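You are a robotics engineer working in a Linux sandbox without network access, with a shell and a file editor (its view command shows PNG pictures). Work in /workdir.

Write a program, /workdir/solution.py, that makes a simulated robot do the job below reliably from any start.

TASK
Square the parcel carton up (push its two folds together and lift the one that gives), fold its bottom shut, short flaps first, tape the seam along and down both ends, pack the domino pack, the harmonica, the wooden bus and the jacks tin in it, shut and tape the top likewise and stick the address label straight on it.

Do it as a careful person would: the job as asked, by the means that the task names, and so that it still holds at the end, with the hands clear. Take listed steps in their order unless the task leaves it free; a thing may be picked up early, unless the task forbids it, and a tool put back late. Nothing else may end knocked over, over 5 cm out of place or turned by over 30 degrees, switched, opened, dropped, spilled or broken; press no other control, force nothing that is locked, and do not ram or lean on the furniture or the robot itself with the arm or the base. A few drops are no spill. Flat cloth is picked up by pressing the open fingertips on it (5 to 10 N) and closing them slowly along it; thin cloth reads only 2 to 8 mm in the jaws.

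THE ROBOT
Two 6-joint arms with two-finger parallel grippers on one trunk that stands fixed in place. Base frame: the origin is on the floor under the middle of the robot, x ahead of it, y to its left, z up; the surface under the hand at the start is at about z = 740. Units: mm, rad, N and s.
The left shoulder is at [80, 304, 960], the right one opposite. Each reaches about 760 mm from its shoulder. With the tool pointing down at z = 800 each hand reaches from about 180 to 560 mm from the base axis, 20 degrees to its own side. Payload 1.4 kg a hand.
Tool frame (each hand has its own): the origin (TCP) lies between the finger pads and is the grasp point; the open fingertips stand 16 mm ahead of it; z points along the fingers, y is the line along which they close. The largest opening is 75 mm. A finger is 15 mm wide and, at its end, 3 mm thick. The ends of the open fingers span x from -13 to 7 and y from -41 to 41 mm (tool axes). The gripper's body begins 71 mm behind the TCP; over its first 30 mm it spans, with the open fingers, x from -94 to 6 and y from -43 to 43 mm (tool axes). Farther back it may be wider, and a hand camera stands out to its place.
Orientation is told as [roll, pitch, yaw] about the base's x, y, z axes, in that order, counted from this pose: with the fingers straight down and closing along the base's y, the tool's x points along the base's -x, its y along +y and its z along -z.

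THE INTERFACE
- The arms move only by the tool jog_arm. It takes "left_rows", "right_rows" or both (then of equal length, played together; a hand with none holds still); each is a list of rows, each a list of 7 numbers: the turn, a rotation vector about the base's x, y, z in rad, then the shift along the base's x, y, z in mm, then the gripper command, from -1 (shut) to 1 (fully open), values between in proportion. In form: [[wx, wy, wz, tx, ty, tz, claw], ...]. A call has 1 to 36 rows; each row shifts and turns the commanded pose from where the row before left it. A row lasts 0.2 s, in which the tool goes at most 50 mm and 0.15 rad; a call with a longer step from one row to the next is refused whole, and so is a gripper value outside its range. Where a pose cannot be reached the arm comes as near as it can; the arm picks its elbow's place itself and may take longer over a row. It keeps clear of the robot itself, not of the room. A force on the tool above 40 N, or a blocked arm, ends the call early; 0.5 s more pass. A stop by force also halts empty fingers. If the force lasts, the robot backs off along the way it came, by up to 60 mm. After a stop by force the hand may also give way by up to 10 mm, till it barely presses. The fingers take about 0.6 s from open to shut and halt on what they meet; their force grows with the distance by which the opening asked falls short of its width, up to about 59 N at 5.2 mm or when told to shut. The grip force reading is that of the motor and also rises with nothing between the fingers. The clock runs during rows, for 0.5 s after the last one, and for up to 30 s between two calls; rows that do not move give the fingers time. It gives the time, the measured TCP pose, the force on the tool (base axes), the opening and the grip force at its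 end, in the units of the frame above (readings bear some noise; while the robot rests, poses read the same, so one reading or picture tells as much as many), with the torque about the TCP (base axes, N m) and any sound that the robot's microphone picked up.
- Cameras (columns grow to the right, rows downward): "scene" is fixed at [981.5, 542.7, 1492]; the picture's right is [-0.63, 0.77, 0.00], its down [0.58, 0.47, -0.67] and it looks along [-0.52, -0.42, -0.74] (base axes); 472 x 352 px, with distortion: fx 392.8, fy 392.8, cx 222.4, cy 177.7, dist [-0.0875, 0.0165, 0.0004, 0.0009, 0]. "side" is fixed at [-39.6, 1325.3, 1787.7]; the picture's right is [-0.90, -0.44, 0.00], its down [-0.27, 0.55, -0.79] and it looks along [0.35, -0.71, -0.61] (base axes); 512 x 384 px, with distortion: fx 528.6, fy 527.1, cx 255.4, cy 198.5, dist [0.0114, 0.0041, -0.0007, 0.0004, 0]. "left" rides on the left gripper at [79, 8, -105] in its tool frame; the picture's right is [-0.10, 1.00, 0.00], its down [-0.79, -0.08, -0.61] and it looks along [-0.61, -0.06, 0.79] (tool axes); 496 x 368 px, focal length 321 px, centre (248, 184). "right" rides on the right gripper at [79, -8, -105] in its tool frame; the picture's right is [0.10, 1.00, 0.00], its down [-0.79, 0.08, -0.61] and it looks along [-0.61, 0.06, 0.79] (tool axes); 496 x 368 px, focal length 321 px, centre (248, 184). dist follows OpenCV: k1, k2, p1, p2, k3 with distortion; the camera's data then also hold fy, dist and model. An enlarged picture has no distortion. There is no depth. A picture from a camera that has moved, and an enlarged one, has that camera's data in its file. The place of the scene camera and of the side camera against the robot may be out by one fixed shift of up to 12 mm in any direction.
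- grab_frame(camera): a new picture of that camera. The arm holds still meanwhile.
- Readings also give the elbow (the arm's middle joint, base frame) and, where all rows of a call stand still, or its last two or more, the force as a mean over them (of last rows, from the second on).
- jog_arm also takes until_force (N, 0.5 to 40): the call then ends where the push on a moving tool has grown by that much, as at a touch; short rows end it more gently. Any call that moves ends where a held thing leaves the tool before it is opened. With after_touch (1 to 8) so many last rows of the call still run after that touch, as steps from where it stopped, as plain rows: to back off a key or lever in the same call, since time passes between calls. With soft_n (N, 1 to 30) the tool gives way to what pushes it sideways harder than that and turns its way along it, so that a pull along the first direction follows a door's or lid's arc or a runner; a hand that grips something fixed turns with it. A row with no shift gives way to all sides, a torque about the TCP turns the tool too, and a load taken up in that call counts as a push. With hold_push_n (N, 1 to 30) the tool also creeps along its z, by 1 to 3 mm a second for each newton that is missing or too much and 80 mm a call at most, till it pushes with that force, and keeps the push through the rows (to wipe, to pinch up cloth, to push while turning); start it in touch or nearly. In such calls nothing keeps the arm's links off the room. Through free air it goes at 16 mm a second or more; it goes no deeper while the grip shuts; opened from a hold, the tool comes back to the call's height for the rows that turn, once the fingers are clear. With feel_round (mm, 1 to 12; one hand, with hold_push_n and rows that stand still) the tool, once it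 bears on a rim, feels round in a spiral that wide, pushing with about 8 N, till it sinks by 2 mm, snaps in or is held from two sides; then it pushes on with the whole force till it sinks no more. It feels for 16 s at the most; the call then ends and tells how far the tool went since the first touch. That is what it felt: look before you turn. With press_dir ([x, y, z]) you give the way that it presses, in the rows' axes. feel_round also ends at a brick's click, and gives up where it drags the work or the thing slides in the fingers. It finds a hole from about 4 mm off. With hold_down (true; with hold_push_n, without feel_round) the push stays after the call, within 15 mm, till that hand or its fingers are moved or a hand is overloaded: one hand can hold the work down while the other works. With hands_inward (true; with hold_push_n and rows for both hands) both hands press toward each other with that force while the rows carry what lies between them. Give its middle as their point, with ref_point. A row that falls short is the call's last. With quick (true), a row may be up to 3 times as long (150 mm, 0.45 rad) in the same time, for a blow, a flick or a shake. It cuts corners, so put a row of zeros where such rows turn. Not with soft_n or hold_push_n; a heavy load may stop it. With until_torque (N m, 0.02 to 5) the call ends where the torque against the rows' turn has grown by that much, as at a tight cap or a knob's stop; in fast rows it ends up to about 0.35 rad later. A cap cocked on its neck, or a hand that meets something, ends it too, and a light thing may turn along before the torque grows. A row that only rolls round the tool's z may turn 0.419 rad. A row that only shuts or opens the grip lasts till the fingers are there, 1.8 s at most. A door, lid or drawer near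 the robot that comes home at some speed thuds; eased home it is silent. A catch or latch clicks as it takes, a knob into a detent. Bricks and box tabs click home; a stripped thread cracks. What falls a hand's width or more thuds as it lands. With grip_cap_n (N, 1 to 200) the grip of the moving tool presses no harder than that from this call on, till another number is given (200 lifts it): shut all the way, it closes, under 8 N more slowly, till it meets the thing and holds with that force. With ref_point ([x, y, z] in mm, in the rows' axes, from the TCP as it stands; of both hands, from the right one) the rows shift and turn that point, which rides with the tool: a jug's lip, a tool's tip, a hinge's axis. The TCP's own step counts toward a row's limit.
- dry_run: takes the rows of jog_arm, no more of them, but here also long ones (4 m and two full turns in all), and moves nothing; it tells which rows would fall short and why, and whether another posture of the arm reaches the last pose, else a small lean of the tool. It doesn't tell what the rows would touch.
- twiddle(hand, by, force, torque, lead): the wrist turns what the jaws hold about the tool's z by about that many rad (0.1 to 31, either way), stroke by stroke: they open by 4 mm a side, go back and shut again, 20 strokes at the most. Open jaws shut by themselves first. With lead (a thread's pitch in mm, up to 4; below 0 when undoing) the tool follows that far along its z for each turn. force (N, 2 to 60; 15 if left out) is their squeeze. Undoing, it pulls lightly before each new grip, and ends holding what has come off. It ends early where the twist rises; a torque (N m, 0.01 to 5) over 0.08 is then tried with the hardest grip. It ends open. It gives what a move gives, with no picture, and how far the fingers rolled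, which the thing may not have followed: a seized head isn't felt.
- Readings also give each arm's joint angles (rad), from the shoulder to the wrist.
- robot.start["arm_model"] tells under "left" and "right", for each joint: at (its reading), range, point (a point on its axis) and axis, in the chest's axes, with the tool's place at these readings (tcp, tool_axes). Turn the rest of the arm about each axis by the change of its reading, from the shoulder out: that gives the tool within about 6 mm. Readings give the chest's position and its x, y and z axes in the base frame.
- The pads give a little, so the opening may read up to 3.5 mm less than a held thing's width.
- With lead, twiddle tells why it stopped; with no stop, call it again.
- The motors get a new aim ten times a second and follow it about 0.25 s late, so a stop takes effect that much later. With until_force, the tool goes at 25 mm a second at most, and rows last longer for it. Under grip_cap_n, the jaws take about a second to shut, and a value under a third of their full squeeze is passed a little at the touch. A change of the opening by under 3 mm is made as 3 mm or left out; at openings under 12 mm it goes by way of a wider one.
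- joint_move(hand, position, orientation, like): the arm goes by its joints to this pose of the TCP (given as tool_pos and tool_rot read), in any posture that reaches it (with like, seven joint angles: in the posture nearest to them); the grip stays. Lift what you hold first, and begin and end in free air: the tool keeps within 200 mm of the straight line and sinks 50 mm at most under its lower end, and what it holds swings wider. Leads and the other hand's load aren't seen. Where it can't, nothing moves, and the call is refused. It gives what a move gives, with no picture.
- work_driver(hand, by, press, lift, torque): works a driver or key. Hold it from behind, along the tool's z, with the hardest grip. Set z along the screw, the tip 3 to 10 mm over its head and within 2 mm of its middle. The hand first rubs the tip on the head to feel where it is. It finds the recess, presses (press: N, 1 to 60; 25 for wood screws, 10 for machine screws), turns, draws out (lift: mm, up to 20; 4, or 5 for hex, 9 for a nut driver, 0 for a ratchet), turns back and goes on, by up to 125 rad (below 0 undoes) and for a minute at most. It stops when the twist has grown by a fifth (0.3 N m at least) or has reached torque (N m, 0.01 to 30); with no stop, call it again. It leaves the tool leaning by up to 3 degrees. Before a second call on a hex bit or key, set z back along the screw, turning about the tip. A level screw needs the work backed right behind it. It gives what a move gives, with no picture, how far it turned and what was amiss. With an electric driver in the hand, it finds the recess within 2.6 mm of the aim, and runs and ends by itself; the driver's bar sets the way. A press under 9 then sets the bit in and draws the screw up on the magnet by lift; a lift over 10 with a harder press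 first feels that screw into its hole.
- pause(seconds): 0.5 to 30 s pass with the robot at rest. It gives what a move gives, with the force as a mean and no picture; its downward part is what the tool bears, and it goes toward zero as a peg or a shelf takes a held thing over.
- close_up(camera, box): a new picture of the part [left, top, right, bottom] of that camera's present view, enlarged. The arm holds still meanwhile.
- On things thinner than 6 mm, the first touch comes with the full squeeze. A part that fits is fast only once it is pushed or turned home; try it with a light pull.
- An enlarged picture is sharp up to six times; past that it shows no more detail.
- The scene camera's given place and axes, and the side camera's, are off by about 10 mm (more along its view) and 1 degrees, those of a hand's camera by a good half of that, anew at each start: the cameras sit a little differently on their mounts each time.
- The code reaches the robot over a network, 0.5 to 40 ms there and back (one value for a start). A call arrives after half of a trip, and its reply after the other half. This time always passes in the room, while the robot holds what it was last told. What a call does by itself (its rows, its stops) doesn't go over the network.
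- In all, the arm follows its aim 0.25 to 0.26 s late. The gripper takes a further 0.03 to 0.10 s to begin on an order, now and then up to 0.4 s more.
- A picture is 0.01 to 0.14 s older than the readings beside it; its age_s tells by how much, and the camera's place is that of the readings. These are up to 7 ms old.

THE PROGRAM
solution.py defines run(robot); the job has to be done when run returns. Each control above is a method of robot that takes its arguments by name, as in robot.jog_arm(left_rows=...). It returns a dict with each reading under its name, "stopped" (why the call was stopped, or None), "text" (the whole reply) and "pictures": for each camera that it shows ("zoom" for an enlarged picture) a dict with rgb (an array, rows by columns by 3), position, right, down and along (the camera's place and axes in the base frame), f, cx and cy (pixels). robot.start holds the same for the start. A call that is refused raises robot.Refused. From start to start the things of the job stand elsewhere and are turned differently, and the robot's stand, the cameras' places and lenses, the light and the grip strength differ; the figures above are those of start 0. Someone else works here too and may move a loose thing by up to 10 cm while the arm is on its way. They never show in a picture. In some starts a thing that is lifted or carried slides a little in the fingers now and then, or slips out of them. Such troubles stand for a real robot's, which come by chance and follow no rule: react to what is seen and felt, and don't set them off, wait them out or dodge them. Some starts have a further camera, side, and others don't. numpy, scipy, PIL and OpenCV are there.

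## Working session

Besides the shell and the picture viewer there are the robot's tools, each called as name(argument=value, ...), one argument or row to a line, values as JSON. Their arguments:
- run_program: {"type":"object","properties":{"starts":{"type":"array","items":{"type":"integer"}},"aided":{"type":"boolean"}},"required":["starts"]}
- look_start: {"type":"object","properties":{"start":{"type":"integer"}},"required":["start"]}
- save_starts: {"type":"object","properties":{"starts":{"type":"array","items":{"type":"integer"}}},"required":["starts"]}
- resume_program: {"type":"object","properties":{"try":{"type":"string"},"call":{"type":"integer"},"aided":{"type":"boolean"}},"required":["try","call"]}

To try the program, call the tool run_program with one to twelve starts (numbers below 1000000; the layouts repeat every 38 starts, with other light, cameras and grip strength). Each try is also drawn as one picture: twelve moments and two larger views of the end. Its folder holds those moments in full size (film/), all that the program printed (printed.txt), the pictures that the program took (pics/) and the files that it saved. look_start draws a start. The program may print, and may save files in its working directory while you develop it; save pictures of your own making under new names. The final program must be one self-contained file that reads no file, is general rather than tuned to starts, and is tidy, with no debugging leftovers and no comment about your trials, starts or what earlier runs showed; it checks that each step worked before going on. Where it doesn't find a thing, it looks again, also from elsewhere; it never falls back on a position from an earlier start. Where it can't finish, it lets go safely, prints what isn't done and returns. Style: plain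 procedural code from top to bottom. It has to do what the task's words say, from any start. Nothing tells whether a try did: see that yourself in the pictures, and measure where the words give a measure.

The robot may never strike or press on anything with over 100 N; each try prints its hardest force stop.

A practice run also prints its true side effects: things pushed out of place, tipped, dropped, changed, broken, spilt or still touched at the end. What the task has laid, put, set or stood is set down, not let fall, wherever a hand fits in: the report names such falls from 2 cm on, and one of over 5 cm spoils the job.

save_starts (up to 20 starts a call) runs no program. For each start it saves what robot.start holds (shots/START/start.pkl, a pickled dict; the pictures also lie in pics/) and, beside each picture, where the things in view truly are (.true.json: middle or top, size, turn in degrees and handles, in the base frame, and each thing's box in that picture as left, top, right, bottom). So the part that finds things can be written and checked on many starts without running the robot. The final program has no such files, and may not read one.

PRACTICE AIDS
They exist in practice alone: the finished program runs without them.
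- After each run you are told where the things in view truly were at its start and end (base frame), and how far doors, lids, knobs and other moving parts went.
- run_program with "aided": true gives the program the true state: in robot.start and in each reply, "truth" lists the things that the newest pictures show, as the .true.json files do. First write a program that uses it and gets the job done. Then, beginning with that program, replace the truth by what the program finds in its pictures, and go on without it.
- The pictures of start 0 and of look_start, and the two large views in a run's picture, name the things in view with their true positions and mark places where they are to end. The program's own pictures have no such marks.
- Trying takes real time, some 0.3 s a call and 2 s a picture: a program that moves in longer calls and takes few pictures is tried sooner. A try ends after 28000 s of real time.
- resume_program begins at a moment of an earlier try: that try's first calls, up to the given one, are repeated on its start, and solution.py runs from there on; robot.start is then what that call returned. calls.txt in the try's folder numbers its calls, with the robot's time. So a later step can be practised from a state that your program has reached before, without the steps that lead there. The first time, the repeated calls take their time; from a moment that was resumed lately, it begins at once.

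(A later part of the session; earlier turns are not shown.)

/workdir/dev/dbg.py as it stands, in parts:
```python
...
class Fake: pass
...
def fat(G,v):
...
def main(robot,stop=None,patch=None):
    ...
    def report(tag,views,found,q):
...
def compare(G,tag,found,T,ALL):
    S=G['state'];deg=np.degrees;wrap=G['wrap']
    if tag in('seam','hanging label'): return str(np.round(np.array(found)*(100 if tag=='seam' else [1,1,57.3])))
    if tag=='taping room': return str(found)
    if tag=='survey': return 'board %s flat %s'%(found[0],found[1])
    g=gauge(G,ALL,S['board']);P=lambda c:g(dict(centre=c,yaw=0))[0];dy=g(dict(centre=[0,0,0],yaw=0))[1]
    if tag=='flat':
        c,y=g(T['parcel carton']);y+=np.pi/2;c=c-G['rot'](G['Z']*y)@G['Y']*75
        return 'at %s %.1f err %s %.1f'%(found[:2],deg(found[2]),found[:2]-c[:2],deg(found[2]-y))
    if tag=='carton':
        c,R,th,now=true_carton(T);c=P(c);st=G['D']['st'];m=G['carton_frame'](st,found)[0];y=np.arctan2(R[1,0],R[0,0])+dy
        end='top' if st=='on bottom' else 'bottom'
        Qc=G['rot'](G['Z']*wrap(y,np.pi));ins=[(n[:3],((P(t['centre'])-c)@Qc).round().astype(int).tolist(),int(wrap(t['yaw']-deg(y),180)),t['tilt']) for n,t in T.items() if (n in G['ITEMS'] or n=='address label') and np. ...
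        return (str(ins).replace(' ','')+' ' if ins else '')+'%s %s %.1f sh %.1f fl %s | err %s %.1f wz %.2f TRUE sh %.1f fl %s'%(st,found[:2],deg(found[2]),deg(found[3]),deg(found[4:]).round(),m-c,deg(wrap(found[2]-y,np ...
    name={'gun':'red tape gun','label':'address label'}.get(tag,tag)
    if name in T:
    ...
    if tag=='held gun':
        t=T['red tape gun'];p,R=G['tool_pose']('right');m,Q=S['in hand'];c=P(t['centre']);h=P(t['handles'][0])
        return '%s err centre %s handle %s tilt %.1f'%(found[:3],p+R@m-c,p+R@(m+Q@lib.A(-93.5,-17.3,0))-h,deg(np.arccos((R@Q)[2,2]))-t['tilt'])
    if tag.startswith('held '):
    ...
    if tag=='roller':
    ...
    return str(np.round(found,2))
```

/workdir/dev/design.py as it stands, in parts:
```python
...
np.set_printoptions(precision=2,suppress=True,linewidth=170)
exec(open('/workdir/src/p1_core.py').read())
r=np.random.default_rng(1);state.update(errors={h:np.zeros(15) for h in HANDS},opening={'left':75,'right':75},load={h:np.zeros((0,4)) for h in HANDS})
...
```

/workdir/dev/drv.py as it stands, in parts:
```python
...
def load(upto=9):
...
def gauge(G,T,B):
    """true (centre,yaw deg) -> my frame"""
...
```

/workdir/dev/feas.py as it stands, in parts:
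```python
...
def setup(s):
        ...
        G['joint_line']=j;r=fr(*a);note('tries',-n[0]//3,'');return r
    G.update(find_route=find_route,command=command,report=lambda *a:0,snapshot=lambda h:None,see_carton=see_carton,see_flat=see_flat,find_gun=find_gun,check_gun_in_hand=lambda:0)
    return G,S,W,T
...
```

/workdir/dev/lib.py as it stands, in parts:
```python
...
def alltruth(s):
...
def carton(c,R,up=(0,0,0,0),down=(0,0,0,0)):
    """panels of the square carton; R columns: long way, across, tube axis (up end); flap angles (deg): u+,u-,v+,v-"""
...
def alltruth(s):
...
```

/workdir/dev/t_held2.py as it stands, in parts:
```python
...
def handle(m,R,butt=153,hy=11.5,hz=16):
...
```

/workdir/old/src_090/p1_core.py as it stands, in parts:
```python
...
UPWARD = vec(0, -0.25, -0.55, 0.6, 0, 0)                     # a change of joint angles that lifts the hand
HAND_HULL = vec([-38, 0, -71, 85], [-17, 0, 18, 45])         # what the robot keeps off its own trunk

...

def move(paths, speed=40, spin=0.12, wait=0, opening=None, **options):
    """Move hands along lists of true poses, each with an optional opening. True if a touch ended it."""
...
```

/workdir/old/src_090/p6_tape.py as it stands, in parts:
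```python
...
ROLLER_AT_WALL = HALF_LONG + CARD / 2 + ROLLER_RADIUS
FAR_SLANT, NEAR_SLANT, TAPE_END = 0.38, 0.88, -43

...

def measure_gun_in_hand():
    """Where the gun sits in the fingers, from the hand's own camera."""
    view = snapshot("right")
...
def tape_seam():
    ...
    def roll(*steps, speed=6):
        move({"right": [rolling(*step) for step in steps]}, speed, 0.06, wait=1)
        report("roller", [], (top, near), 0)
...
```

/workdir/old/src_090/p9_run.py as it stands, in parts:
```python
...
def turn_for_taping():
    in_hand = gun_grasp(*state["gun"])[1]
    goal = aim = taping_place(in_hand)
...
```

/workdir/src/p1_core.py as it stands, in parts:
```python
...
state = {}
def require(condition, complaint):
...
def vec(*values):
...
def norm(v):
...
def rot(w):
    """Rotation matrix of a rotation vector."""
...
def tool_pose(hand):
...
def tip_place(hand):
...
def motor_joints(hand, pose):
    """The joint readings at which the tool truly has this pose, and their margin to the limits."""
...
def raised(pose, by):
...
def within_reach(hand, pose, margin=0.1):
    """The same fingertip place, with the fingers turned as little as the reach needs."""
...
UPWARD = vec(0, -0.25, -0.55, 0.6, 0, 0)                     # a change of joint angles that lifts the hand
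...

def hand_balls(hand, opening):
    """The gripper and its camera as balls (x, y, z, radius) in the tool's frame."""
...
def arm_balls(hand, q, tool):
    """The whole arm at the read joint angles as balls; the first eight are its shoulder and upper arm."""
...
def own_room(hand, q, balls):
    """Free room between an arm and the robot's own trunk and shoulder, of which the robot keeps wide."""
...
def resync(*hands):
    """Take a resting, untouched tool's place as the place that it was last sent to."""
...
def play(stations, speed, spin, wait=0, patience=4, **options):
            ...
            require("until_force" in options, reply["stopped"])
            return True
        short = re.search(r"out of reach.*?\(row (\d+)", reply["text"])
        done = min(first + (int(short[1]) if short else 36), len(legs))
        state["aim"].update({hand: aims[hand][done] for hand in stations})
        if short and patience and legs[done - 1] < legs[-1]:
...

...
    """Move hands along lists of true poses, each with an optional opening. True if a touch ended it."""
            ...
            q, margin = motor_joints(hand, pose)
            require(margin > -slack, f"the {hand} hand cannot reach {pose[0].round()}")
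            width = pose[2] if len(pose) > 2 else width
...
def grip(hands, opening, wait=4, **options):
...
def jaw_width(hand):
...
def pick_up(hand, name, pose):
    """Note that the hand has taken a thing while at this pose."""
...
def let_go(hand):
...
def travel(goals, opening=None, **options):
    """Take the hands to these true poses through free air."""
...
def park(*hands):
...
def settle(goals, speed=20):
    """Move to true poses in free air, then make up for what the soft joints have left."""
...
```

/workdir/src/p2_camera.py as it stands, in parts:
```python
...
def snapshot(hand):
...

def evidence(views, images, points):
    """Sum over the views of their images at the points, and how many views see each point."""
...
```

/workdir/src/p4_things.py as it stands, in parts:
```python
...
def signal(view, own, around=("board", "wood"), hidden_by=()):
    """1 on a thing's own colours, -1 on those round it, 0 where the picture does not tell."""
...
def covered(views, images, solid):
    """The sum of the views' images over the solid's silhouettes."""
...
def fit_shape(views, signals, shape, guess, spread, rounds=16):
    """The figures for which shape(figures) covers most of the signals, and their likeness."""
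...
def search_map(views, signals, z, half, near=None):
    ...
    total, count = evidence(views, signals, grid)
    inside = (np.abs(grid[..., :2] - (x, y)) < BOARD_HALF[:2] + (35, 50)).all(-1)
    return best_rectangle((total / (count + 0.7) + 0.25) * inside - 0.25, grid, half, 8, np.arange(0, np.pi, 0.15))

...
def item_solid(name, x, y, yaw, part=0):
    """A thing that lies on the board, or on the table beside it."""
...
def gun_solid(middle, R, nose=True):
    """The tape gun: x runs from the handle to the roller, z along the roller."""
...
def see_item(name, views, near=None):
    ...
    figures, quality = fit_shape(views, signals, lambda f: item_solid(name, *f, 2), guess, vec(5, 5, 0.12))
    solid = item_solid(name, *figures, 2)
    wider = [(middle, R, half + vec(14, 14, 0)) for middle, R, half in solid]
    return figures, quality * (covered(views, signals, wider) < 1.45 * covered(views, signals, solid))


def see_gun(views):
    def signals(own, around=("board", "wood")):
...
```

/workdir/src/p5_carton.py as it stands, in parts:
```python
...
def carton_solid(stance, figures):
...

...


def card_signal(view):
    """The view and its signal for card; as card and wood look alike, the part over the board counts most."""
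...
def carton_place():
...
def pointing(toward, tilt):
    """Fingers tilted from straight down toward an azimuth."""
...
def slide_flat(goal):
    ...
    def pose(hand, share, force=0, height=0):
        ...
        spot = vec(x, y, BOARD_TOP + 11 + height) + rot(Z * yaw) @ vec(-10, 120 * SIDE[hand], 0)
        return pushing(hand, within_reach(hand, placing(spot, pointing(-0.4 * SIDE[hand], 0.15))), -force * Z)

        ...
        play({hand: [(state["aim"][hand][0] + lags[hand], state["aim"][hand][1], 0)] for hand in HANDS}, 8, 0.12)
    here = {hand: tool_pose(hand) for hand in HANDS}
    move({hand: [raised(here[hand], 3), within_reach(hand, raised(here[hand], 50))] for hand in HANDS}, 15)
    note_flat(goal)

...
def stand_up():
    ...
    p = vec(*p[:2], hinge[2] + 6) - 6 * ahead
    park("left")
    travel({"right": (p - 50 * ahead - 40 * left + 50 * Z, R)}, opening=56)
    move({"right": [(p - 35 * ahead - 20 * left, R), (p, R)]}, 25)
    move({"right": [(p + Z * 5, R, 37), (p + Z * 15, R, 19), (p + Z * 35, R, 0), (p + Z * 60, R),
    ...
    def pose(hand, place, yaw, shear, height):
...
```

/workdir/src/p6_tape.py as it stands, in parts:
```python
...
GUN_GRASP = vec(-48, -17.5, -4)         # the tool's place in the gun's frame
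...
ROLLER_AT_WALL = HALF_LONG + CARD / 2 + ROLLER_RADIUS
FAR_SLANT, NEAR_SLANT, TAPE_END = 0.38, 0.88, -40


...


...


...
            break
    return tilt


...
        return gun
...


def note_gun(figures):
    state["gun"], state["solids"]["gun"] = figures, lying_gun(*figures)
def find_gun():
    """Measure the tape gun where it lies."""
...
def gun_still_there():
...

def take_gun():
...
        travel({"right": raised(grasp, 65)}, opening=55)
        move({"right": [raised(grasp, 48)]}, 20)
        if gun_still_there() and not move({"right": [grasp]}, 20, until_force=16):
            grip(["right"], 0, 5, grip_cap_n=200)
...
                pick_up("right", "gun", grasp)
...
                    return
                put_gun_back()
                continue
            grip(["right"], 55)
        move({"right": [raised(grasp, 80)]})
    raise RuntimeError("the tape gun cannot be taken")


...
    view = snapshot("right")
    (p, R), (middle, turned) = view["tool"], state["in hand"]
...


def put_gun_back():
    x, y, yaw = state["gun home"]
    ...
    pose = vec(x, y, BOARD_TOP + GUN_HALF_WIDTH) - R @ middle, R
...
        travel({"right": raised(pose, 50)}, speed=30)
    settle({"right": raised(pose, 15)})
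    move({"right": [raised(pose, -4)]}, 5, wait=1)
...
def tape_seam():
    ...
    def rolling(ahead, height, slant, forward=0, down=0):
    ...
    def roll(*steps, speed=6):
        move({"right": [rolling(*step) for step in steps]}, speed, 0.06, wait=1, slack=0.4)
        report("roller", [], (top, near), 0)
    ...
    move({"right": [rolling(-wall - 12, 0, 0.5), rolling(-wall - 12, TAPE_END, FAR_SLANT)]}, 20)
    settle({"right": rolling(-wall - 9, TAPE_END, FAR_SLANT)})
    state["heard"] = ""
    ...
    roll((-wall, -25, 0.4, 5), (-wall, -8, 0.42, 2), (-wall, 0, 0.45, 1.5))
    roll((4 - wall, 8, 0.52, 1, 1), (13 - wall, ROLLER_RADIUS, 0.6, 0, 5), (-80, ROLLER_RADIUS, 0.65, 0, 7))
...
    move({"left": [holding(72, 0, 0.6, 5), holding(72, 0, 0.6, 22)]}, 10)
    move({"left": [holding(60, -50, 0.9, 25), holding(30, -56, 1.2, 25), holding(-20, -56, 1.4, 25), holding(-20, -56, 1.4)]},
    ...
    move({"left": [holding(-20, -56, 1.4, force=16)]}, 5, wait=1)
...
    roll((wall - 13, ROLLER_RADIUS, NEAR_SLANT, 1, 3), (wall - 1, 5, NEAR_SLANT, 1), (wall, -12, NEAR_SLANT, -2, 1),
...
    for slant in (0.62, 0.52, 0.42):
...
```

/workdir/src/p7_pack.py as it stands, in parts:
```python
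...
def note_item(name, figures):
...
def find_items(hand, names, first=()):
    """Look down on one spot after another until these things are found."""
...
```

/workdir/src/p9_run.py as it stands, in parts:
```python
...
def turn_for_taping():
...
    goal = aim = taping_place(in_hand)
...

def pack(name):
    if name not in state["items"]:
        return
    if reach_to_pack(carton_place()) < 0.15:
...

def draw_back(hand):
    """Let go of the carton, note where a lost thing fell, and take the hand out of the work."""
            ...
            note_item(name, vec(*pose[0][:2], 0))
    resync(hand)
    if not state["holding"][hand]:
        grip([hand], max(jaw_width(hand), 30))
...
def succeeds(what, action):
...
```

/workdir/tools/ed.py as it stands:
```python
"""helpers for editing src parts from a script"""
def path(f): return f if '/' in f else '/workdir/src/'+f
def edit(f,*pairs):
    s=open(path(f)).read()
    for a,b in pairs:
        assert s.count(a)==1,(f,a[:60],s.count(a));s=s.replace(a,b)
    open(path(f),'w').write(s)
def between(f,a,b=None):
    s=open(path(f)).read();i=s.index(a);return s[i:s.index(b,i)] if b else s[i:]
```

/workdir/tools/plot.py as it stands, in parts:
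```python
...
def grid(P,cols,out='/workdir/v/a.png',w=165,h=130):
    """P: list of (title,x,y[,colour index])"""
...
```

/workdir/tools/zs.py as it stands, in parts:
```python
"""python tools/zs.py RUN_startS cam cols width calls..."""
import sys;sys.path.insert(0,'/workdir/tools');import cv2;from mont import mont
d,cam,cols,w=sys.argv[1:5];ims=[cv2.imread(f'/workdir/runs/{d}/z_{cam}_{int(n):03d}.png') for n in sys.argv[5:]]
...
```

```bash
cd /workdir; python3 - <<'E'
import sys;sys.path.insert(0,'/workdir/tools')
from ed import *
edit('p1_core.py',
('HAND_HULL = vec([-38, 0, -71, 85], [-17, 0, 18, 45])         # what the robot keeps off its own trunk',
 'HAND_HULL = vec([-38, 0, -71, 85], [-17, 0, 18, 45], [88, 0, -122, 25])     # what the robot keeps off its trunk'),
('def move(paths, speed=40, spin=0.12, wait=0, opening=None, **options):','def move(paths, speed=40, spin=0.12, wait=0, opening=None, slack=0.1, **options):'),
('require(margin > -0.1, f"the {hand}','require(margin > -slack, f"the {hand}'))
f='p6_tape.py'
edit(f,(between(f,'def gun_grasp','def note_gun'),'''def gun_grasp(gun, tilt):
    return vec(*gun[:2], BOARD_TOP + GUN_HALF_WIDTH) + rot(Z * gun[2]) @ GUN_GRASP, pointing(gun[2], tilt)


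def gun_in_hand(tilt, too_high=0.0):
    """The gun's pose in the frame of the tool that took it."""
    return pointing(0, tilt).T @ -(GUN_GRASP + Z * too_high), pointing(0, tilt).T


def gun_tilt(gun):
    """How far the trunk allows the fingers to be tilted that take the lying gun by its handle."""
    for tilt in np.arange(0.8, -0.5, -0.05):
        q = motor_joints("right", gun_grasp(gun, tilt))[0]
        if own_room("right", q, arm_balls("right", q, hand_balls("right", 55))) > 0:
            break
    return tilt


def handy_place(gun):
    """Where the gun has to lie for the tilt that taping needs: where it is, or else a little farther from the trunk."""
    if gun_tilt(gun) > 0.33:
        return gun
    return next((gun + X * ahead for ahead in range(0, 150, 3) if gun_tilt(gun + X * ahead) > 0.43), gun)


'''),
(between(f,'def take_gun','def put_gun_back'),'''def take_gun():
    for _ in range(5):
        gun = find_gun()
        tilt = gun_tilt(gun)
        grasp = gun_grasp(gun, tilt)
        travel({"right": raised(grasp, 65)}, opening=55)
        move({"right": [raised(grasp, 48)]}, 20)
        if gun_still_there() and not move({"right": [grasp]}, 20, until_force=16):
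            grip(["right"], 0, 5, grip_cap_n=200)
            too_high = tool_pose("right")[0][2] - grasp[0][2]
            if 17 < jaw_width("right") < 27 and too_high < 10:
                pick_up("right", "gun", grasp)
                state["in hand"] = gun_in_hand(tilt, too_high)
                state.setdefault("gun home", handy_place(gun))
                move({"right": [raised(grasp, 80 if tilt > 0.33 else 30)]}, 20)
                if tilt > 0.33:
                    return
                put_gun_back()
                continue
            grip(["right"], 55)
        move({"right": [raised(grasp, 80)]})
    raise RuntimeError("the tape gun cannot be taken")


def check_gun_in_hand():
    """The hand's own camera, which sees the handle's butt, must show the gun as it was taken."""
    view = snapshot("right")
    (p, R), (middle, turned) = view["tool"], state["in hand"]
    slid, quality = fit_shape([view], [signal(view, ["red", "orange"], ["board", "wood", "white", "card"])],
                              lambda f: gun_solid(p + R @ (middle + turned @ (f + 6 * X)), R @ turned, nose=False),
                              np.zeros(3), vec(4, 1, 6))
    report("held gun", [view], slid, quality)
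    require(quality > 0.5 and abs(slid[0]) < 14 and abs(slid[2]) < 8, "the tape gun has slid in the fingers")


'''),
('''    travel({"right": raised(pose, 50)}, speed=30)
    settle(''','''    if norm(tool_pose("right")[0] - pose[0]) > 80:
        travel({"right": raised(pose, 50)}, speed=30)
    settle('''),
('0.38, 0.88, -43','0.38, 0.88, -40'),
('speed, 0.06, wait=1)','speed, 0.06, wait=1, slack=0.4)'),
(between(f,'    measure_gun_in_hand()\n    move(','    settle({"right": rolling(-wall - 9'),'''    check_gun_in_hand()
    move({"right": [rolling(-wall - 12, 0, 0.5), rolling(-wall - 12, TAPE_END, FAR_SLANT)]}, 20)
'''),
('''(-80, ROLLER_RADIUS, 0.65, 0, 7))
''','''(-80, ROLLER_RADIUS, 0.65, 0, 7))
    require("rip" in state["heard"], "the tape has not taken hold")
'''),
(between(f,'    roll((-30, ROLLER_RADIUS','    in_one_piece'),'''    roll((-30, ROLLER_RADIUS, 0.65, 0, 7), (50, ROLLER_RADIUS, 0.7, 0, 7), (94, ROLLER_RADIUS, NEAR_SLANT, 0, 5))
    roll((wall - 13, ROLLER_RADIUS, NEAR_SLANT, 1, 3), (wall - 1, 5, NEAR_SLANT, 1), (wall, -12, NEAR_SLANT, -2, 1),
         (wall, -28, NEAR_SLANT, -4, 1), (wall, TAPE_END, NEAR_SLANT, -4, 1))
'''),
('in_one_piece = "rip" in state["heard"] and "snap" not in state["heard"]','in_one_piece = "snap" not in state["heard"]'),
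('''    park("left")
    put_gun_back()
''','''    doubt_carton()
    park("left")
    put_gun_back()
'''))
edit('p5_carton.py',('def card_signal(view):','''def doubt_carton():
    """Till it is seen again, keep clear of the carton both as it should be and as it was."""
    state["solids"]["carton"] = carton_solid(*state["carton"]) + carton_solid(*state["seen"])


def card_signal(view):'''))
edit('p9_run.py',('in_hand = gun_grasp(*state["gun"])[1]','in_hand = gun_in_hand(gun_tilt(handy_place(state["gun"])))'),
('''            return True
        for remedy''','''            return True
        if "carton" in state:
            doubt_carton()
        for remedy'''))
edit('/workdir/dev/dbg.py',("return '%s %s err centre %s handle %s tilt %.1f'%(found[:3],deg(found[3:]),","return '%s err centre %s handle %s tilt %.1f'%(found[:3],"))
edit('/workdir/dev/feas.py',('measure_gun_in_hand=lambda:0','check_gun_in_hand=lambda:0'))
E
cat src/p7_pack.py; python3 tools/lg.py 091 40 | cut -c1-200 | head -14
```

```text
# ---------------------------------------------------------------- packing
# The things go side by side into the middle of the carton, clear of the sweep of its short flaps.
# Each has its hand, its place across the carton, that hand's lean, and the height that it stands on.

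PACKING = {"harmonica": ("left", -47, -0.3, 0), "wooden bus": ("right", 40, 0.3, 0),
           "domino pack": ("left", -4, -0.05, 0), "jacks tin": ("left", -4, -0.1, 28)}
CARTON_FLOOR = BOARD_TOP + 2 * CARD
OFF_MIDDLE = 8          # the fingers stand so far beyond the carton's middle when the hand fits its opening
SPARE = 23              # by so much the fingers open wider than a thing
SPOTS = {"left": ((-80, 370), (-110, 170), (30, 440), (0, 240), (-60, 0), (-170, 450), (100, 100)),
         "right": ((20, -420), (120, -400), (-110, -420), (-60, -200), (-60, 0), (100, -100))}


def note_item(name, figures):
    state["items"][name], state["solids"][name] = figures, item_solid(name, *figures)


def find_items(hand, names, first=()):
    """Look down on one spot after another until these things are found."""
    views, missing = [], list(names)
    for spot in [*first, *(state["board"][:2] + spot for spot in SPOTS[hand])]:
        views += look({hand: vec(*spot, BOARD_TOP)}, 360, 0, 1.3)
        for name in list(missing):
            found, quality = see_item(name, views)
            report(name, views, found, quality)
            if quality > 0.5:
                note_item(name, found)
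                missing.remove(name)
        if not missing:
            return
    raise RuntimeError("the " + " and the ".join(missing) + " cannot be found")


def item_grasp(name, figures, turn, lean, pitch):
    """The pose in which the fingers straddle a thing, a little off its middle unless it is round."""
    (middle, _, half), yaw, width = item_solid(name, *figures)[0], figures[2] + turn, ITEMS[name][0][1]
    height = max(middle[2] + half[2] - 14 - width / 2 * abs(lean), BOARD_TOP + 4 + (width + SPARE) / 2 * abs(lean))
    spot = vec(*middle[:2], height) + heading(yaw) * OFF_MIDDLE * (name != "jacks tin")
    return placing(spot, rot(Z * yaw) @ rot(X * lean) @ pointing(0, pitch))


def room_at_item(name, pose, boxes):
    hand, width = PACKING[name][0], ITEMS[name][0][1]
    return min(room_for(hand, raised(pose, 8), boxes, width + SPARE), room_for(hand, raised(pose, 8), boxes, width - 10),
               room_for(hand, backed_off(pose, 60), boxes, width + SPARE))


def best_way(name, figures):
    """Turn, lean and pitch of the best grasp: one with room enough, and if possible upright."""
    boxes = obstacles([name])
    turns = np.arange(0, 2 * np.pi, np.pi / 8 if name == "jacks tin" else np.pi)
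    _, width, height = ITEMS[name][0]
    leans = np.linspace(-1, 1, 5) * (height - 13) / (width + SPARE / 2)        # both fingers still bear on its sides
    ways = [(turn, lean, pitch) for turn in turns for lean in leans for pitch in (0, 0.25, -0.25, 0.5, 0.75)]

    def worth(way):
        room = room_at_item(name, item_grasp(name, figures, *way), boxes)
        return min(room, 12) + 4 * min(room - 4, 0) - 8 * abs(way[1]) - 28 * abs(way[2])

    return max(ways, key=worth)


def item_still_there(name):
    """Measure a thing anew from where its hand is, and seek it if it has gone."""
    hand, before = PACKING[name][0], state["items"][name]
    view = snapshot(hand)
    found, quality = see_item(name, [view], before)
    report(name, [view], found, quality)
    if quality < 0.4:
        move({hand: [within_reach(hand, backed_off(tool_pose(hand), 30))]})
        find_items(hand, [name], [before[:2]])
        return False
    found[2] = before[2] + wrap(found[2] - before[2], np.pi) * (name != "jacks tin")
    note_item(name, found)
    return norm(found[:2] - before[:2]) < 15 and abs(found[2] - before[2]) < 0.2


def take_item(name):
    """Grasp a thing and lift it; returns the turn, lean and pitch of the grasp."""
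    hand, width = PACKING[name][0], ITEMS[name][0][1]
    park(OTHER[hand])
    for _ in range(6):
        way = state["way"] = best_way(name, state["items"][name])
        p, R = item_grasp(name, state["items"][name], *way)
        hovers = within_reach(hand, (p + R @ vec(25, 0, -95), R)), backed_off((p, R), 60)
        hover = max(hovers, key=lambda pose: min(room_for(hand, pose, obstacles([name]), width + SPARE), 8))
        travel({hand: hover}, width + SPARE, skip=[name])
        if not item_still_there(name):
            continue
        settle({hand: backed_off(item_grasp(name, state["items"][name], *way), 40)}, 30)
        if not item_still_there(name):
            continue
        grasp = item_grasp(name, state["items"][name], *way)
        if not move({hand: [backed_off(grasp, 28), grasp]}, 12, until_force=12):
            grip([hand], 0, 7, grip_cap_n=18)
            if 0.55 * width < jaw_width(hand) < width + 6:
                middle = (state["solids"][name][0][0] - grasp[0]) @ grasp[1]
                state["held"] = vec(middle[0], middle[2], way[2])
                pick_up(hand, name, grasp)
                move({hand: [backed_off(grasp, 60)]}, 20)
                return way
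            grip([hand], width + SPARE)
        move({hand: [backed_off(grasp, 60)]})
    raise RuntimeError(f"the {name} cannot be taken")


def in_fingers(held):
    """Middle and axes of a held thing in the tool's frame, from its place along x and z and its pitch."""
    return vec(held[0], 0, held[1]), DOWN @ rot(Y * held[2])


def measure_held(name):
    view = snapshot(PACKING[name][0])
    p, R = view["tool"]
    found, quality = fit_shape([view], [signal(view, ITEMS[name][1], ["board", "wood", "card", "shaded card"])],
                               lambda f: item_shape(name, p + R @ in_fingers(f)[0], R @ in_fingers(f)[1], 2),
                               state["held"], vec(6, 3, 0.1))
    report("held " + name, [view], item_shape(name, p + R @ in_fingers(found)[0], R @ in_fingers(found)[1]), quality)
    if quality > 0.45:
        state["held"] = found


def setting_down(name, held, spot, R):
    """The pose with rotation R that has the held thing over the spot, and its lowest corner at the spot's height."""
    middle, turned = in_fingers(held)
    return placing(spot + Z * (np.abs((R @ turned)[2]) @ ITEMS[name][0] / 2), R, middle)


def release(name, pose, gap):
    hand = PACKING[name][0]
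    move({hand: [backed_off(pose, 45), pose]}, 12, wait=1)
    require(jaw_width(hand) > 10, f"the {name} has slipped from the fingers")
    grip([hand], min(jaw_width(hand) + gap, FULL_OPENING))
    let_go(hand)


def set_aside(name):
    """Lay the held thing on a free part of its hand's side of the board, where it can be taken upright."""
    hand, (x, y, _), boxes = PACKING[name][0], state["board"], obstacles()
    others = obstacles(["table"])

    def laying(place):
        return setting_down(name, state["held"], vec(*place[:2], BOARD_TOP + 1.5), item_grasp(name, place, 0, *state["way"][1:])[1])

    def worth(place):
        balls = as_balls(item_solid(name, *place), (np.zeros(3), np.eye(3)))
        room = min((distances(balls[:, :3], others) - balls[:, 3]).min() / 2, SIDE[hand] * (balls[:, 1] - y).min() - 215,
                   room_at_item(name, item_grasp(name, place, 0, 0, 0), boxes))
        return min(room, room_at_item(name, laying(place), boxes)) if room > 0 else room

    place = max((vec(x + ahead, y + SIDE[hand] * aside, yaw) for ahead in range(-135, 136, 30)
                 for aside in range(240, 421, 30) for yaw in np.arange(-2, 2.1, 0.5)),
                key=lambda place: min(worth(place), 15) - 0.01 * abs(place[0] - 380))
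    travel({hand: backed_off(laying(place), 60)})
    settle({hand: backed_off(laying(place), 45)})
    release(name, laying(place), 20)
    note_item(name, place)
    move({hand: [backed_off(laying(place), 45)]}, 20)


def in_carton(name, place, held):
    """The pose that has the held thing in its place in the carton, as nearly as the hand fits the opening."""
    _, across, lean, height = PACKING[name]
    Q, along = rot(Z * place[2]), np.clip(0, OFF_MIDDLE - held[0] - 4, OFF_MIDDLE - held[0] + 4)
    return setting_down(name, held, vec(*place[:2], CARTON_FLOOR + height + 2) + Q @ vec(along, across, 0), Q @ rot(X * lean) @ DOWN)


def reach_to_pack(place):
    """The least margin to the joints' limits on the way into a carton that stands at this place."""
    return min(motor_joints(PACKING[name][0], backed_off(in_carton(name, place, vec(OFF_MIDDLE, 15, 0)), by))[1]
               for name in PACKING for by in (0, 45))


def packing_place():
    x, y, _ = state["board"]
    return max((vec(max(375, x - 128) + ahead, y + aside, yaw) for ahead in (0, 15, 30) for aside in range(-110, 101, 15)
                for yaw in np.arange(-0.2, 0.31, 0.1)), key=reach_to_pack)


def put_in(name):
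    """Lower the held thing into the open carton and let go of it."""
    hand, place = PACKING[name][0], carton_place()
    above = within_reach(hand, backed_off(in_carton(name, place, state["held"]), 205 - PACKING[name][3]))
    travel({hand: above})
    measure_held(name)
    pose = in_carton(name, place, state["held"])
    entering = within_reach(hand, backed_off(pose, 105 - PACKING[name][3]), 0.05)
    settle({hand: entering}, 25)
    release(name, pose, 8)
    del state["items"][name]
    move({hand: [backed_off(pose, 45), entering, above]}, 22)
##### 40
=== [0] look the table over  t=0 real=0 cpu=0
[32] survey q0.44 board [409.2 -71.8   0. ] flat [410.  -72.7   0. ]
=== [32] clear the board  t=60 real=71 cpu=6
[34] harmonica q0.59 at [623.6 136.8] 13.2 err [388.5 -20. ] 71.4 tilt 0
[34] domino pack q0.71 at [252.8 294.8] 158.4 err [ 0.2 -0.9] -0.4 tilt 0
[34] jacks tin q0.80 at [356.5 251.2] 174.9 err [ 2.  -1.2] -43.8 tilt 0
[36] wooden bus q0.89 at [ 355.9 -498.8] 145.5 err [ 1.4 -2.2] -0.3 tilt 0
[40] harmonica q0.94 at [631.3  38.8] 91.2 err [ 396.2 -118.1] -30.6 tilt 0
!! [40] Could not clear the board: the left hand cannot reach [632.  22. 864.] clear_board:48 take_item:89 travel:470 require:24
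[49] carton q0.97 lying [409.5 -74.5] 90.9 sh 2.4 fl [-7. -0. -2. -3.] | err [-0.  -2.3 -1.9] 0.4 wz 0.02 TRUE sh 2.0 fl [0, 0, 0, 0]
[51] harmonica q0.68 at [622.4 134.9] 10.1 err [387.3 -22. ] 68.3 tilt 0
[51] domino pack q0.71 at [252.5 295.2] 158.2 err [-0.2 -0.6] -0.6 tilt 0
[51] jacks tin q0.81 at [356.  251.9] 167.7 err [ 1.5 -0.5] -51.1 tilt 0
```

```bash
cd /workdir; python3 tools/ov.py 2 1 091_40:34:0 091_40:40:0 >/dev/null; python3 - <<'E'
import cv2
a=cv2.imread('/workdir/v/a.png');print(a.shape)
E
ls runs/091_start40/rep | head -8
```

```text
(736, 992, 3)
032_survey.pkl
034_domino_pack.pkl
034_harmonica.pkl
034_jacks_tin.pkl
036_wooden_bus.pkl
040_harmonica.pkl
049_carton.pkl
051_domino_pack.pkl
```

View /workdir/v/a.png

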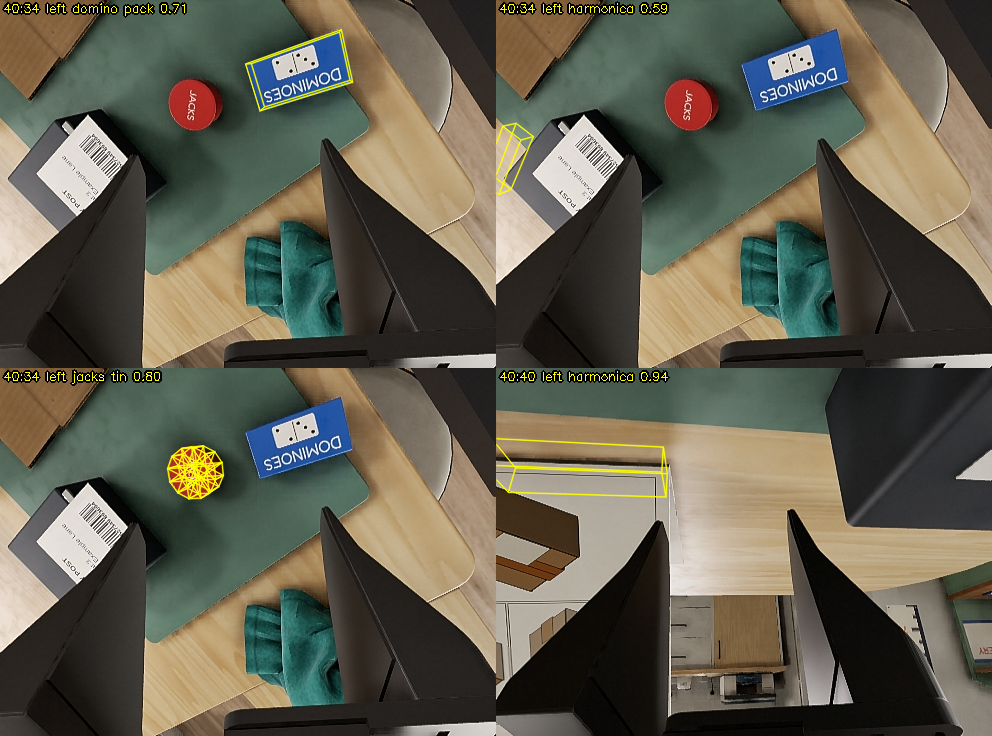

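```bash
cd /workdir/dev; python3 - <<'E'
from feas import *
import collections
D=collections.defaultdict(list)
for s in range(38):
    T=lib.alltruth(s);b=np.array(T['packing board']['centre'])
    for n in('domino pack','harmonica','wooden bus','jacks tin'):
        if n in T: D[n].append((np.array(T[n]['centre'])-b))
for n,v in D.items(): v=np.array(v);print(n,len(v),v.min(0).round(),v.max(0).round())
E
cd ..; python3 tools/lg.py 091 72 362-384 | cut -c1-190; python3 tools/lg.py 091 72 42-50 | cut -c1-190
```

```text
domino pack 38 [-192.  308.   17.] [-59. 440.  19.]
harmonica 38 [-190.   86.   11.] [-24. 288.  15.]
wooden bus 37 [ -79. -453.   17.] [ 144. -404.   20.]
jacks tin 38 [-56. 256.  19.] [ 60. 443.  19.]
##### 72
  [362] l l [468. 205. 802.] F[-2.  2.  0.] w75.0
  [363] l l [466. 203. 800.] F[ 1. -0. -0.] w75.0
[364] jacks tin q0.71 at [475.6 203.6] 171.9 err [ 4.3 -1.5] 71.8 tilt 0
  [365] l l [474. 204. 764.] F[-0. -0.  1.] w75.0
  [366] l l [475. 202. 762.] F[-0. -0.  0.] w52.7
  [367] l l [459. 201. 817.] F[ 1.  0. -2.] w52.7
  [368] l l [474. 165. 929.] F[ 1. -1.  0.] w37.7 stopped in row 18 (left hand): the held thing left the tool; the commanded pose is now the measured one heard: thud
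!! [368] Could not pack the jacks tin: stopped in row 18 (left hand): the held thing left the tool; the commanded pose is now the measured one <lambda>:151 pack:134 put_in:186 travel:473 tra
  [369] l l [ 464.  168. 1036.] F[-1. -0. -2.] w5.5
  [370] r r [ 337. -391. 1047.] F[-0.  0. -0.] w75.0
  [371] r r [ 324. -385. 1153.] F[ 0. -0.  1.] w75.0
  [372] l l [361. 194. 828.] F[ 2. -1.  0.] w0.0
  [373] l l [367. 194. 814.] F[0. 0. 2.] w0.0
  [374] l l [368. 194. 813.] F[-1.  1.  0.] w0.0
  [375] l l [378. 197. 770.] F[-1.  0.  1.] w0.0
!! [375] Could not free the left hand: the jacks tin has slipped from the fingers <lambda>:198 put_down:176 set_aside:158 release:134 require:24
  [376] r r [ 335. -391. 1048.] F[1. 0. 1.] w75.0
  [377] lr l [ 327.  149. 1076.] F[ 0. -1.  1.] w0.0 r [ 320. -153. 1074.] F[-0.  0. -0.] w75.0
[379] carton q0.89 [('dom',[7,-2,-26],1,0),('har',[7,-47,-30],0,0),('woo',[2,43,-28],0,0)] on bottom [401.3  -4. ] 14.0 sh 93.2 fl [-3.  4. -1.  1.] | err [ 1.7  0.4 -0.2] -0.2 wz 1.00 TRUE 
  [380] r r [ 337. -388. 1045.] F[ 1. -0.  0.] w75.0
  [381] l l [450. 229. 855.] F[-2.  1.  0.] w75.0
[382] jacks tin q0.40 at [486.2 176.9] 44.0 err [ 4.9 -0.3] 72.0 tilt 0
  [383] l l [445. 228. 882.] F[ 2.  1. -1.] w75.0
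  [384] l l [412. 185. 953.] F[ 1.  0. -0.] w75.0
##### 72
  [42] lr l [502.  45. 809.] F[ 0. -0.  0.] w0.0 r [ 503. -195.  808.] F[-2. -1.  0.] w0.0
  [43] lr l [501.  46. 757.] F[ 2. -1. 10.] w0.0 r [ 503. -195.  759.] F[ 0. -0. 12.] w0.0
  [44] lr l [504.  47. 757.] F[-7.  2. 10.] w0.0 r [ 503. -197.  759.] F[-2.  1. 13.] w0.0
  [45] lr l [528.  39. 759.] F[-2.  2. 14.] w0.0 r [ 494. -202.  759.] F[-1.  3. 14.] w0.0  left hand out of reach, approached as far as the arm can: row 3 (row 3: the arm can't take that po
  [46] lr l [524.  40. 756.] F[-2.  1.  9.] w0.0 r [ 495. -202.  759.] F[-6.  2. 12.] w0.0
!! [46] Could not raise the fold: the left hand cannot reach [521.  41. 775.] raise_tube:64 place_flat:58 slide_flat:176 move:377 require:24
  [47] l l [521.  48. 762.] F[1. 0. 6.] w29.9  left hand out of reach, approached as far as the arm can: row 1 (row 1: the arm can't take that pose from this posture; short by 0.0 mm and 0.0
  [48] l l [521.  48. 762.] F[2. 0. 7.] w29.9  left hand out of reach, approached as far as the arm can: row 1 (row 1: the arm can't take that pose from this posture; short by 18.0 mm and 0.
  [49] l l [516.  46. 846.] F[-1.  2. -1.] w29.9
  [50] r r [ 499. -197.  757.] F[-2.  5. 12.] w29.4
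```

```bash
cd /workdir; cat > dev/t_ring.py <<'E'
import sys;sys.path.insert(0,'/workdir/dev')
from dbg import *
G=load();S=G['state'];vec=G['vec'];import collections;O=collections.defaultdict(list)
for f in [f for g in sys.argv[1:] for f in sorted(glob.glob(f'/workdir/runs/{g}_*/rep/*.pkl'))]:
    n=os.path.basename(f)[4:-4].replace('_',' ')
    if n not in G['ITEMS']: continue
    R=pickle.load(open(f,'rb'));S.update(R['state'])
    if R['q']<.35 or n not in R['all']: continue
    V=[fat(G,v) for v in R['views']];sg=[G['signal'](v,G['ITEMS'][n][1],hidden_by=("gun","feeder","label","carton")) for v in V]
    s=G['item_solid'](n,*R['found'],2);w=[(m,Q,h+vec(14,14,0)) for m,Q,h in s];fr=[v['free'] for v in V];cov=G['covered']
    ring=(cov(V,sg,w)-cov(V,sg,s))/(cov(V,fr,w)-cov(V,fr,s)+1)
    m,Q,h=s[0];pts=m+(G['CORNERS']*h)@Q.T;vis=G['evidence'](V,fr,pts[None])[1].clip(0,1).mean()
    e=np.linalg.norm(gauge(G,R['all'],S['board'])(R['all'][n])[0][:2]-R['found'][:2])
    O[n,e>25].append((R['q'],ring,vis))
for k,v in sorted(O.items()):
    v=np.array(v);print(k,len(v),'q',np.sort(v[:,0])[[0,len(v)//10,-1]].round(2),'ring',np.sort(v[:,1])[[0,len(v)//2,-1-len(v)//10,-1]].round(2),'vis',np.sort(v[:,2])[[0,len(v)//10,len(v)//2,-1]].round(2))
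    if k[1]: print(v.round(2).tolist())
E
OMP_NUM_THREADS=1 timeout 550 python3 dev/t_ring.py 089 090 091
```

```text
('domino pack', np.False_) 27 q [0.6 0.7 0.8] ring [-0.9 -0.8 -0.6 -0.6] vis [1. 1. 1. 1.]
('harmonica', np.False_) 39 q [0.5 0.5 0.9] ring [-0.9 -0.7 -0.3 -0.2] vis [0.5 0.5 1.  1. ]
('harmonica', np.True_) 6 q [0.6 0.6 0.9] ring [-0.1  0.1  0.1  0.1] vis [0.8 0.8 0.9 1. ]
[[0.59, -0.1, 0.75], [0.94, 0.15, 0.88], [0.68, -0.1, 0.75], [0.94, 0.13, 1.0], [0.63, -0.12, 0.75], [0.94, 0.13, 0.9]]
('jacks tin', np.False_) 38 q [0.4 0.6 0.9] ring [-1.  -0.9 -0.7 -0.6] vis [0.5 1.  1.  1. ]
('wooden bus', np.False_) 36 q [0.4 0.6 0.9] ring [-0.9 -0.8 -0.5 -0.5] vis [0.5 0.8 1.  1. ]
```

```bash
cd /workdir; python3 - <<'E'
import sys;sys.path.insert(0,'/workdir/tools')
from ed import *
edit('p4_things.py',
('''    inside = (np.abs(grid[..., :2] - (x, y)) < BOARD_HALF[:2] + (35, 50)).all(-1)
''','''    inside = (np.abs(grid[..., :2] - (x - 25, y)) < BOARD_HALF[:2] + (15, 50)).all(-1)
'''),
('''    solid = item_solid(name, *figures, 2)
    wider = [(middle, R, half + vec(14, 14, 0)) for middle, R, half in solid]
    return figures, quality * (covered(views, signals, wider) < 1.45 * covered(views, signals, solid))
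''','''    solid = item_solid(name, *figures, 2)
    wider = [(middle, R, half + vec(14, 14, 0)) for middle, R, half in solid]
    rim, rim_area = (covered(views, images, wider) - covered(views, images, solid)
                     for images in (signals, [view["free"] for view in views]))
    return figures, quality * (rim < -0.14 * rim_area)
'''))
edit('p5_carton.py',
('pointing(-0.4 * SIDE[hand], 0.15))), -force * Z)','pointing(-0.4 * SIDE[hand], 0.15)), 0.25), -force * Z)'),
('''    here = {hand: tool_pose(hand) for hand in HANDS}
    move({hand: [raised(here[hand], 3), within_reach(hand, raised(here[hand], 50))] for hand in HANDS}, 15)
''','''    move({hand: [within_reach(hand, raised(tool_pose(hand), by), margin) for by, margin in ((3, 0), (50, 0.1))] for hand in HANDS}, 15)
'''))
f='p9_run.py'
edit(f,(between(f,'def draw_back','    resync(hand)\n    if not'),'''def note_loss(hand):
    """Note about where a thing has fallen that is no longer in the fingers."""
    name, place = state["holding"][hand], tip_place(hand)[:2]
    let_go(hand)
    print(f"The {name} has slipped from the fingers.")
    if name == "gun":
        note_gun(vec(*place, state["gun"][2]))
    else:
        note_item(name, vec(*place, 0))
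        state["fell near carton"] = norm(place - carton_place()[:2]) < 130


def draw_back(hand):
    """Let go of the carton and take the hand out of the work."""
    pose = tool_pose(hand)
    resync(hand)
    if state["holding"][hand] not in (None, "label"):
        grip([hand], 0, 8)
        if jaw_width(hand) < 10:
            note_loss(hand)
'''),('''    resync(hand)
    if not state["holding"][hand]:''','''    if not state["holding"][hand]:'''))
E
cat src/p8_label.py
```

```text
# ---------------------------------------------------------------- the label

# The pinch on the corner that overhangs the feeder: the fingertips' place and turn on the label,
# the tool's axes in the label's frame, and the tilt that keeps the hand off the lid.
PINCH, PINCH_AXES, PINCH_TILT = vec(-35, 14, 0), pointing(-0.8, SQUARE) @ rot(Z * -SQUARE), rot(Y * 0.33) @ rot(X * 0.22)
PINCH_BACK = -unit(level((PINCH_TILT @ PINCH_AXES)[:, 2]))
LABEL_ON_LID = vec(0, 29, 0)


def note_label(figures):
    state["label"], state["solids"]["label"] = figures, label_solid(*figures)
    state["solids"]["feeder"] = feeder_solid(*(figures[:2] + 33 * heading(figures[2])[:2]), figures[2])


def at_label(middle, yaw, offset=(0, 0, 0), pinch=PINCH):
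    Q = rot(Z * yaw)
    return placing(middle + Q @ (vec(*pinch[:2], 1) + offset), Q @ rot(Z * pinch[2]) @ PINCH_TILT @ PINCH_AXES)


def pinched_label(pose, pinch):
    """The label as a solid, hanging flat from the fingers."""
    Q = pose[1] @ PINCH_AXES.T @ rot(Z * -pinch[2])
    return [(pose[0] + pose[1] @ TIP - Q @ vec(*pinch[:2], 0), Q, LABEL / 2)]


def label_in_fingers():
    """Let the label hang before the other hand's camera, and measure how it is held."""
    x, y, _ = state["board"]
    travel({"left": placing(vec(390, y + 190, 1010), pointing(0, 0.2))}, speed=25)
    pose = tool_pose("left")
    view = look({"right": pinched_label(pose, PINCH)[0][0]}, 300, SQUARE, 0.5)[0]
    found, quality = fit_shape([view], [signal(view, ["white"], ["board", "wood", "card", "shaded card"])],
                               lambda f: pinched_label(pose, f), PINCH, vec(5, 5, 0.1))
    report("hanging label", [view], found, quality)
    state["pinch"] = found if quality > 0.5 else PINCH
    return quality > 0.5


def label_on_feeder():
    for toward in (0.3, 0.9):
        views = look({"left": vec(*state["label"][:2], BOARD_TOP + FEEDER[2])}, 280, toward, 1.3)
        found, quality = see_label(views)
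        report("label", views, found, quality)
        if quality > 0.6 and norm(found[:2] - state["label"][:2]) < 120:
            note_label(found)
            return True
    return False


def take_label():
    """Pinch the label's free end and peel it off the feeder."""
    require(label_on_feeder(), "the label is not on its feeder")
    middle, yaw = vec(*state["label"][:2], BOARD_TOP + FEEDER[2]), state["label"][2]
    travel({"left": at_label(middle, yaw, 45 * PINCH_BACK)}, 30)
    settle({"left": at_label(middle, yaw, 35 * PINCH_BACK)})
    move({"left": [at_label(middle, yaw)]}, 12)
    grip(["left"], 0, 5, grip_cap_n=200)
    state["solids"]["label"] = [(middle - Z * 15, rot(Z * yaw), vec(50, 38, 20))]
    pick_up("left", "label", at_label(middle, yaw))
    move({"left": [at_label(middle, yaw, offset) for offset in ((-8, 0, 12), (-28, 0, 40), (-50, 0, 90))]}, 8)
    if not label_in_fingers() and label_on_feeder():
        let_go("left")
        raise RuntimeError("the label has stayed on its feeder")


def put_label_back():
    middle, yaw = vec(*state["label"][:2], BOARD_TOP + FEEDER[2]), state["label"][2]
    travel({"left": at_label(middle, yaw, (0, 0, 80))}, speed=25)
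    move({"left": [at_label(middle, yaw, (0, 0, 3))]}, 8)
    grip(["left"], 30)
    let_go("left")
    move({"left": [at_label(middle, yaw, 60 * PINCH_BACK)]}, 12)


def lid_spot():
    """Where the label's middle belongs on the shut carton, and the yaw of the seam."""
    middle, yaw = carton_frame(*state["carton"])[0], carton_place()[2]
    return middle + rot(Z * yaw) @ LABEL_ON_LID + Z * (LONG_WALL + CARD) / 2, yaw


def dabbing(middle, yaw, ahead, aside, height, force=0):
    pose = placing(middle + rot(Z * yaw) @ vec(ahead, aside, height), pointing(0.7, 0.6), FINGER_EDGE)
    return pushing("right", pose, -force * Z, FINGER_EDGE)


def lay_label():
    """Lay the label on the lid, far end first, and hold it there while the fingers draw out from under it."""
    middle, yaw = lid_spot()

    def laying(height, drawn=0):
        offset = vec(85 - np.sqrt(85 ** 2 - min(height, 60) ** 2), 0, height - 1) + drawn * PINCH_BACK
        return at_label(middle, yaw, offset, state["pinch"])

    park("right")
    travel({"left": laying(95)}, speed=25)
    settle({"left": laying(75)}, 10)
    move({"left": [laying(height) for height in (60, 50, 40, 30, 20, 12)]}, 4)
    let_go("left")
    state["label laid"] = True
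    travel({"right": dabbing(middle, yaw, 32, -15, 40)}, 0)
    move({"right": [dabbing(middle, yaw, 32, -15, 6)]}, 12)
    move({"right": [dabbing(middle, yaw, 32, -15, 0, 5)]}, 4, wait=1)
    grip(["left"], 11)
    move({"left": [laying(12, 20), raised(laying(12, 45), 15)]}, 6)
    move({"left": [raised(laying(12, 70), 60)]})
    move({"right": [dabbing(middle, yaw, 32, -15, 25)]}, 10)
    park("left")


def see_laid_label():
    """The middle and yaw of the label on the lid."""
    middle, yaw = lid_spot()
    views = []
    for toward in (0.3, 1.2):
        views += look({hand: middle for hand in HANDS}, 330, toward, 1.2)
        signals = [signal(view, ["white"], ["card", "shaded card", "tape", "board"]) for view in views]
        found, quality = fit_shape(views, signals, lambda f: label_solid(*f, middle[2] + 2), vec(*middle[:2], yaw), vec(12, 12, 0.1))
        report("label", views, found, quality)
        if quality > 0.5:
            return vec(*found[:2], middle[2]), found[2]
    raise RuntimeError("the label is not on the lid")


def press_label(middle, yaw):
    park("left")
    travel({"right": dabbing(middle, yaw, 38, 0, 25)}, 0)
    for ahead in (38, 12, -14, -40):
        move({"right": [dabbing(middle, yaw, ahead, aside, *step) for aside in (0, -27, 27)
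                        for step in ((15,), (3,), (0, 4), (3,), (15,))]}, 8)
    move({"right": [dabbing(middle, yaw, -40, 27, 60)]})
```

```bash
cd /workdir; python3 - <<'E'
import sys;sys.path.insert(0,'/workdir/tools')
from ed import *
edit('p9_run.py',('''        state["fell near carton"] = norm(place - carton_place()[:2]) < 130
''','''        state["lost"] = name
'''),
('''def pack(name):
    if name not in state["items"]:
''','''def seek_lost(name):
    """Find a thing that has slipped; what fell over the carton and is not on the table lies in the carton."""
    place = state["items"][name][:2]
    if not succeeds(f"find the {name} on the table", lambda: find_items(PACKING[name][0], [name], [place])):
        require(norm(place - carton_place()[:2]) < 130, f"the {name} is lost")
        print(f"The {name} has fallen into the carton.")
        del state["items"][name], state["solids"][name]


def pack(name):
    if state.pop("lost", None) == name:
        seek_lost(name)
    if name not in state["items"]:
'''))
E
cat > solution.py <<'E'
import sys;sys.path.insert(0,'/workdir/dev')
import dbg
def run(robot): dbg.main(robot)
E
cd dev; sed -i 's/S.get(.width.,3)/S.get("width",3)/' feas.py; OMP_NUM_THREADS=1 timeout 560 python3 feas.py 14 34 37 29 7 2 2>&1 | cut -c1-420
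```

```text
14 [351.  45.]
34 [516. -71.]
37 [406.  -9.]
29 [401. -73.]
7 [507.  94.] | n for taping: ik -0r3 | the label on: tries -280
2 [420. -70.]
```

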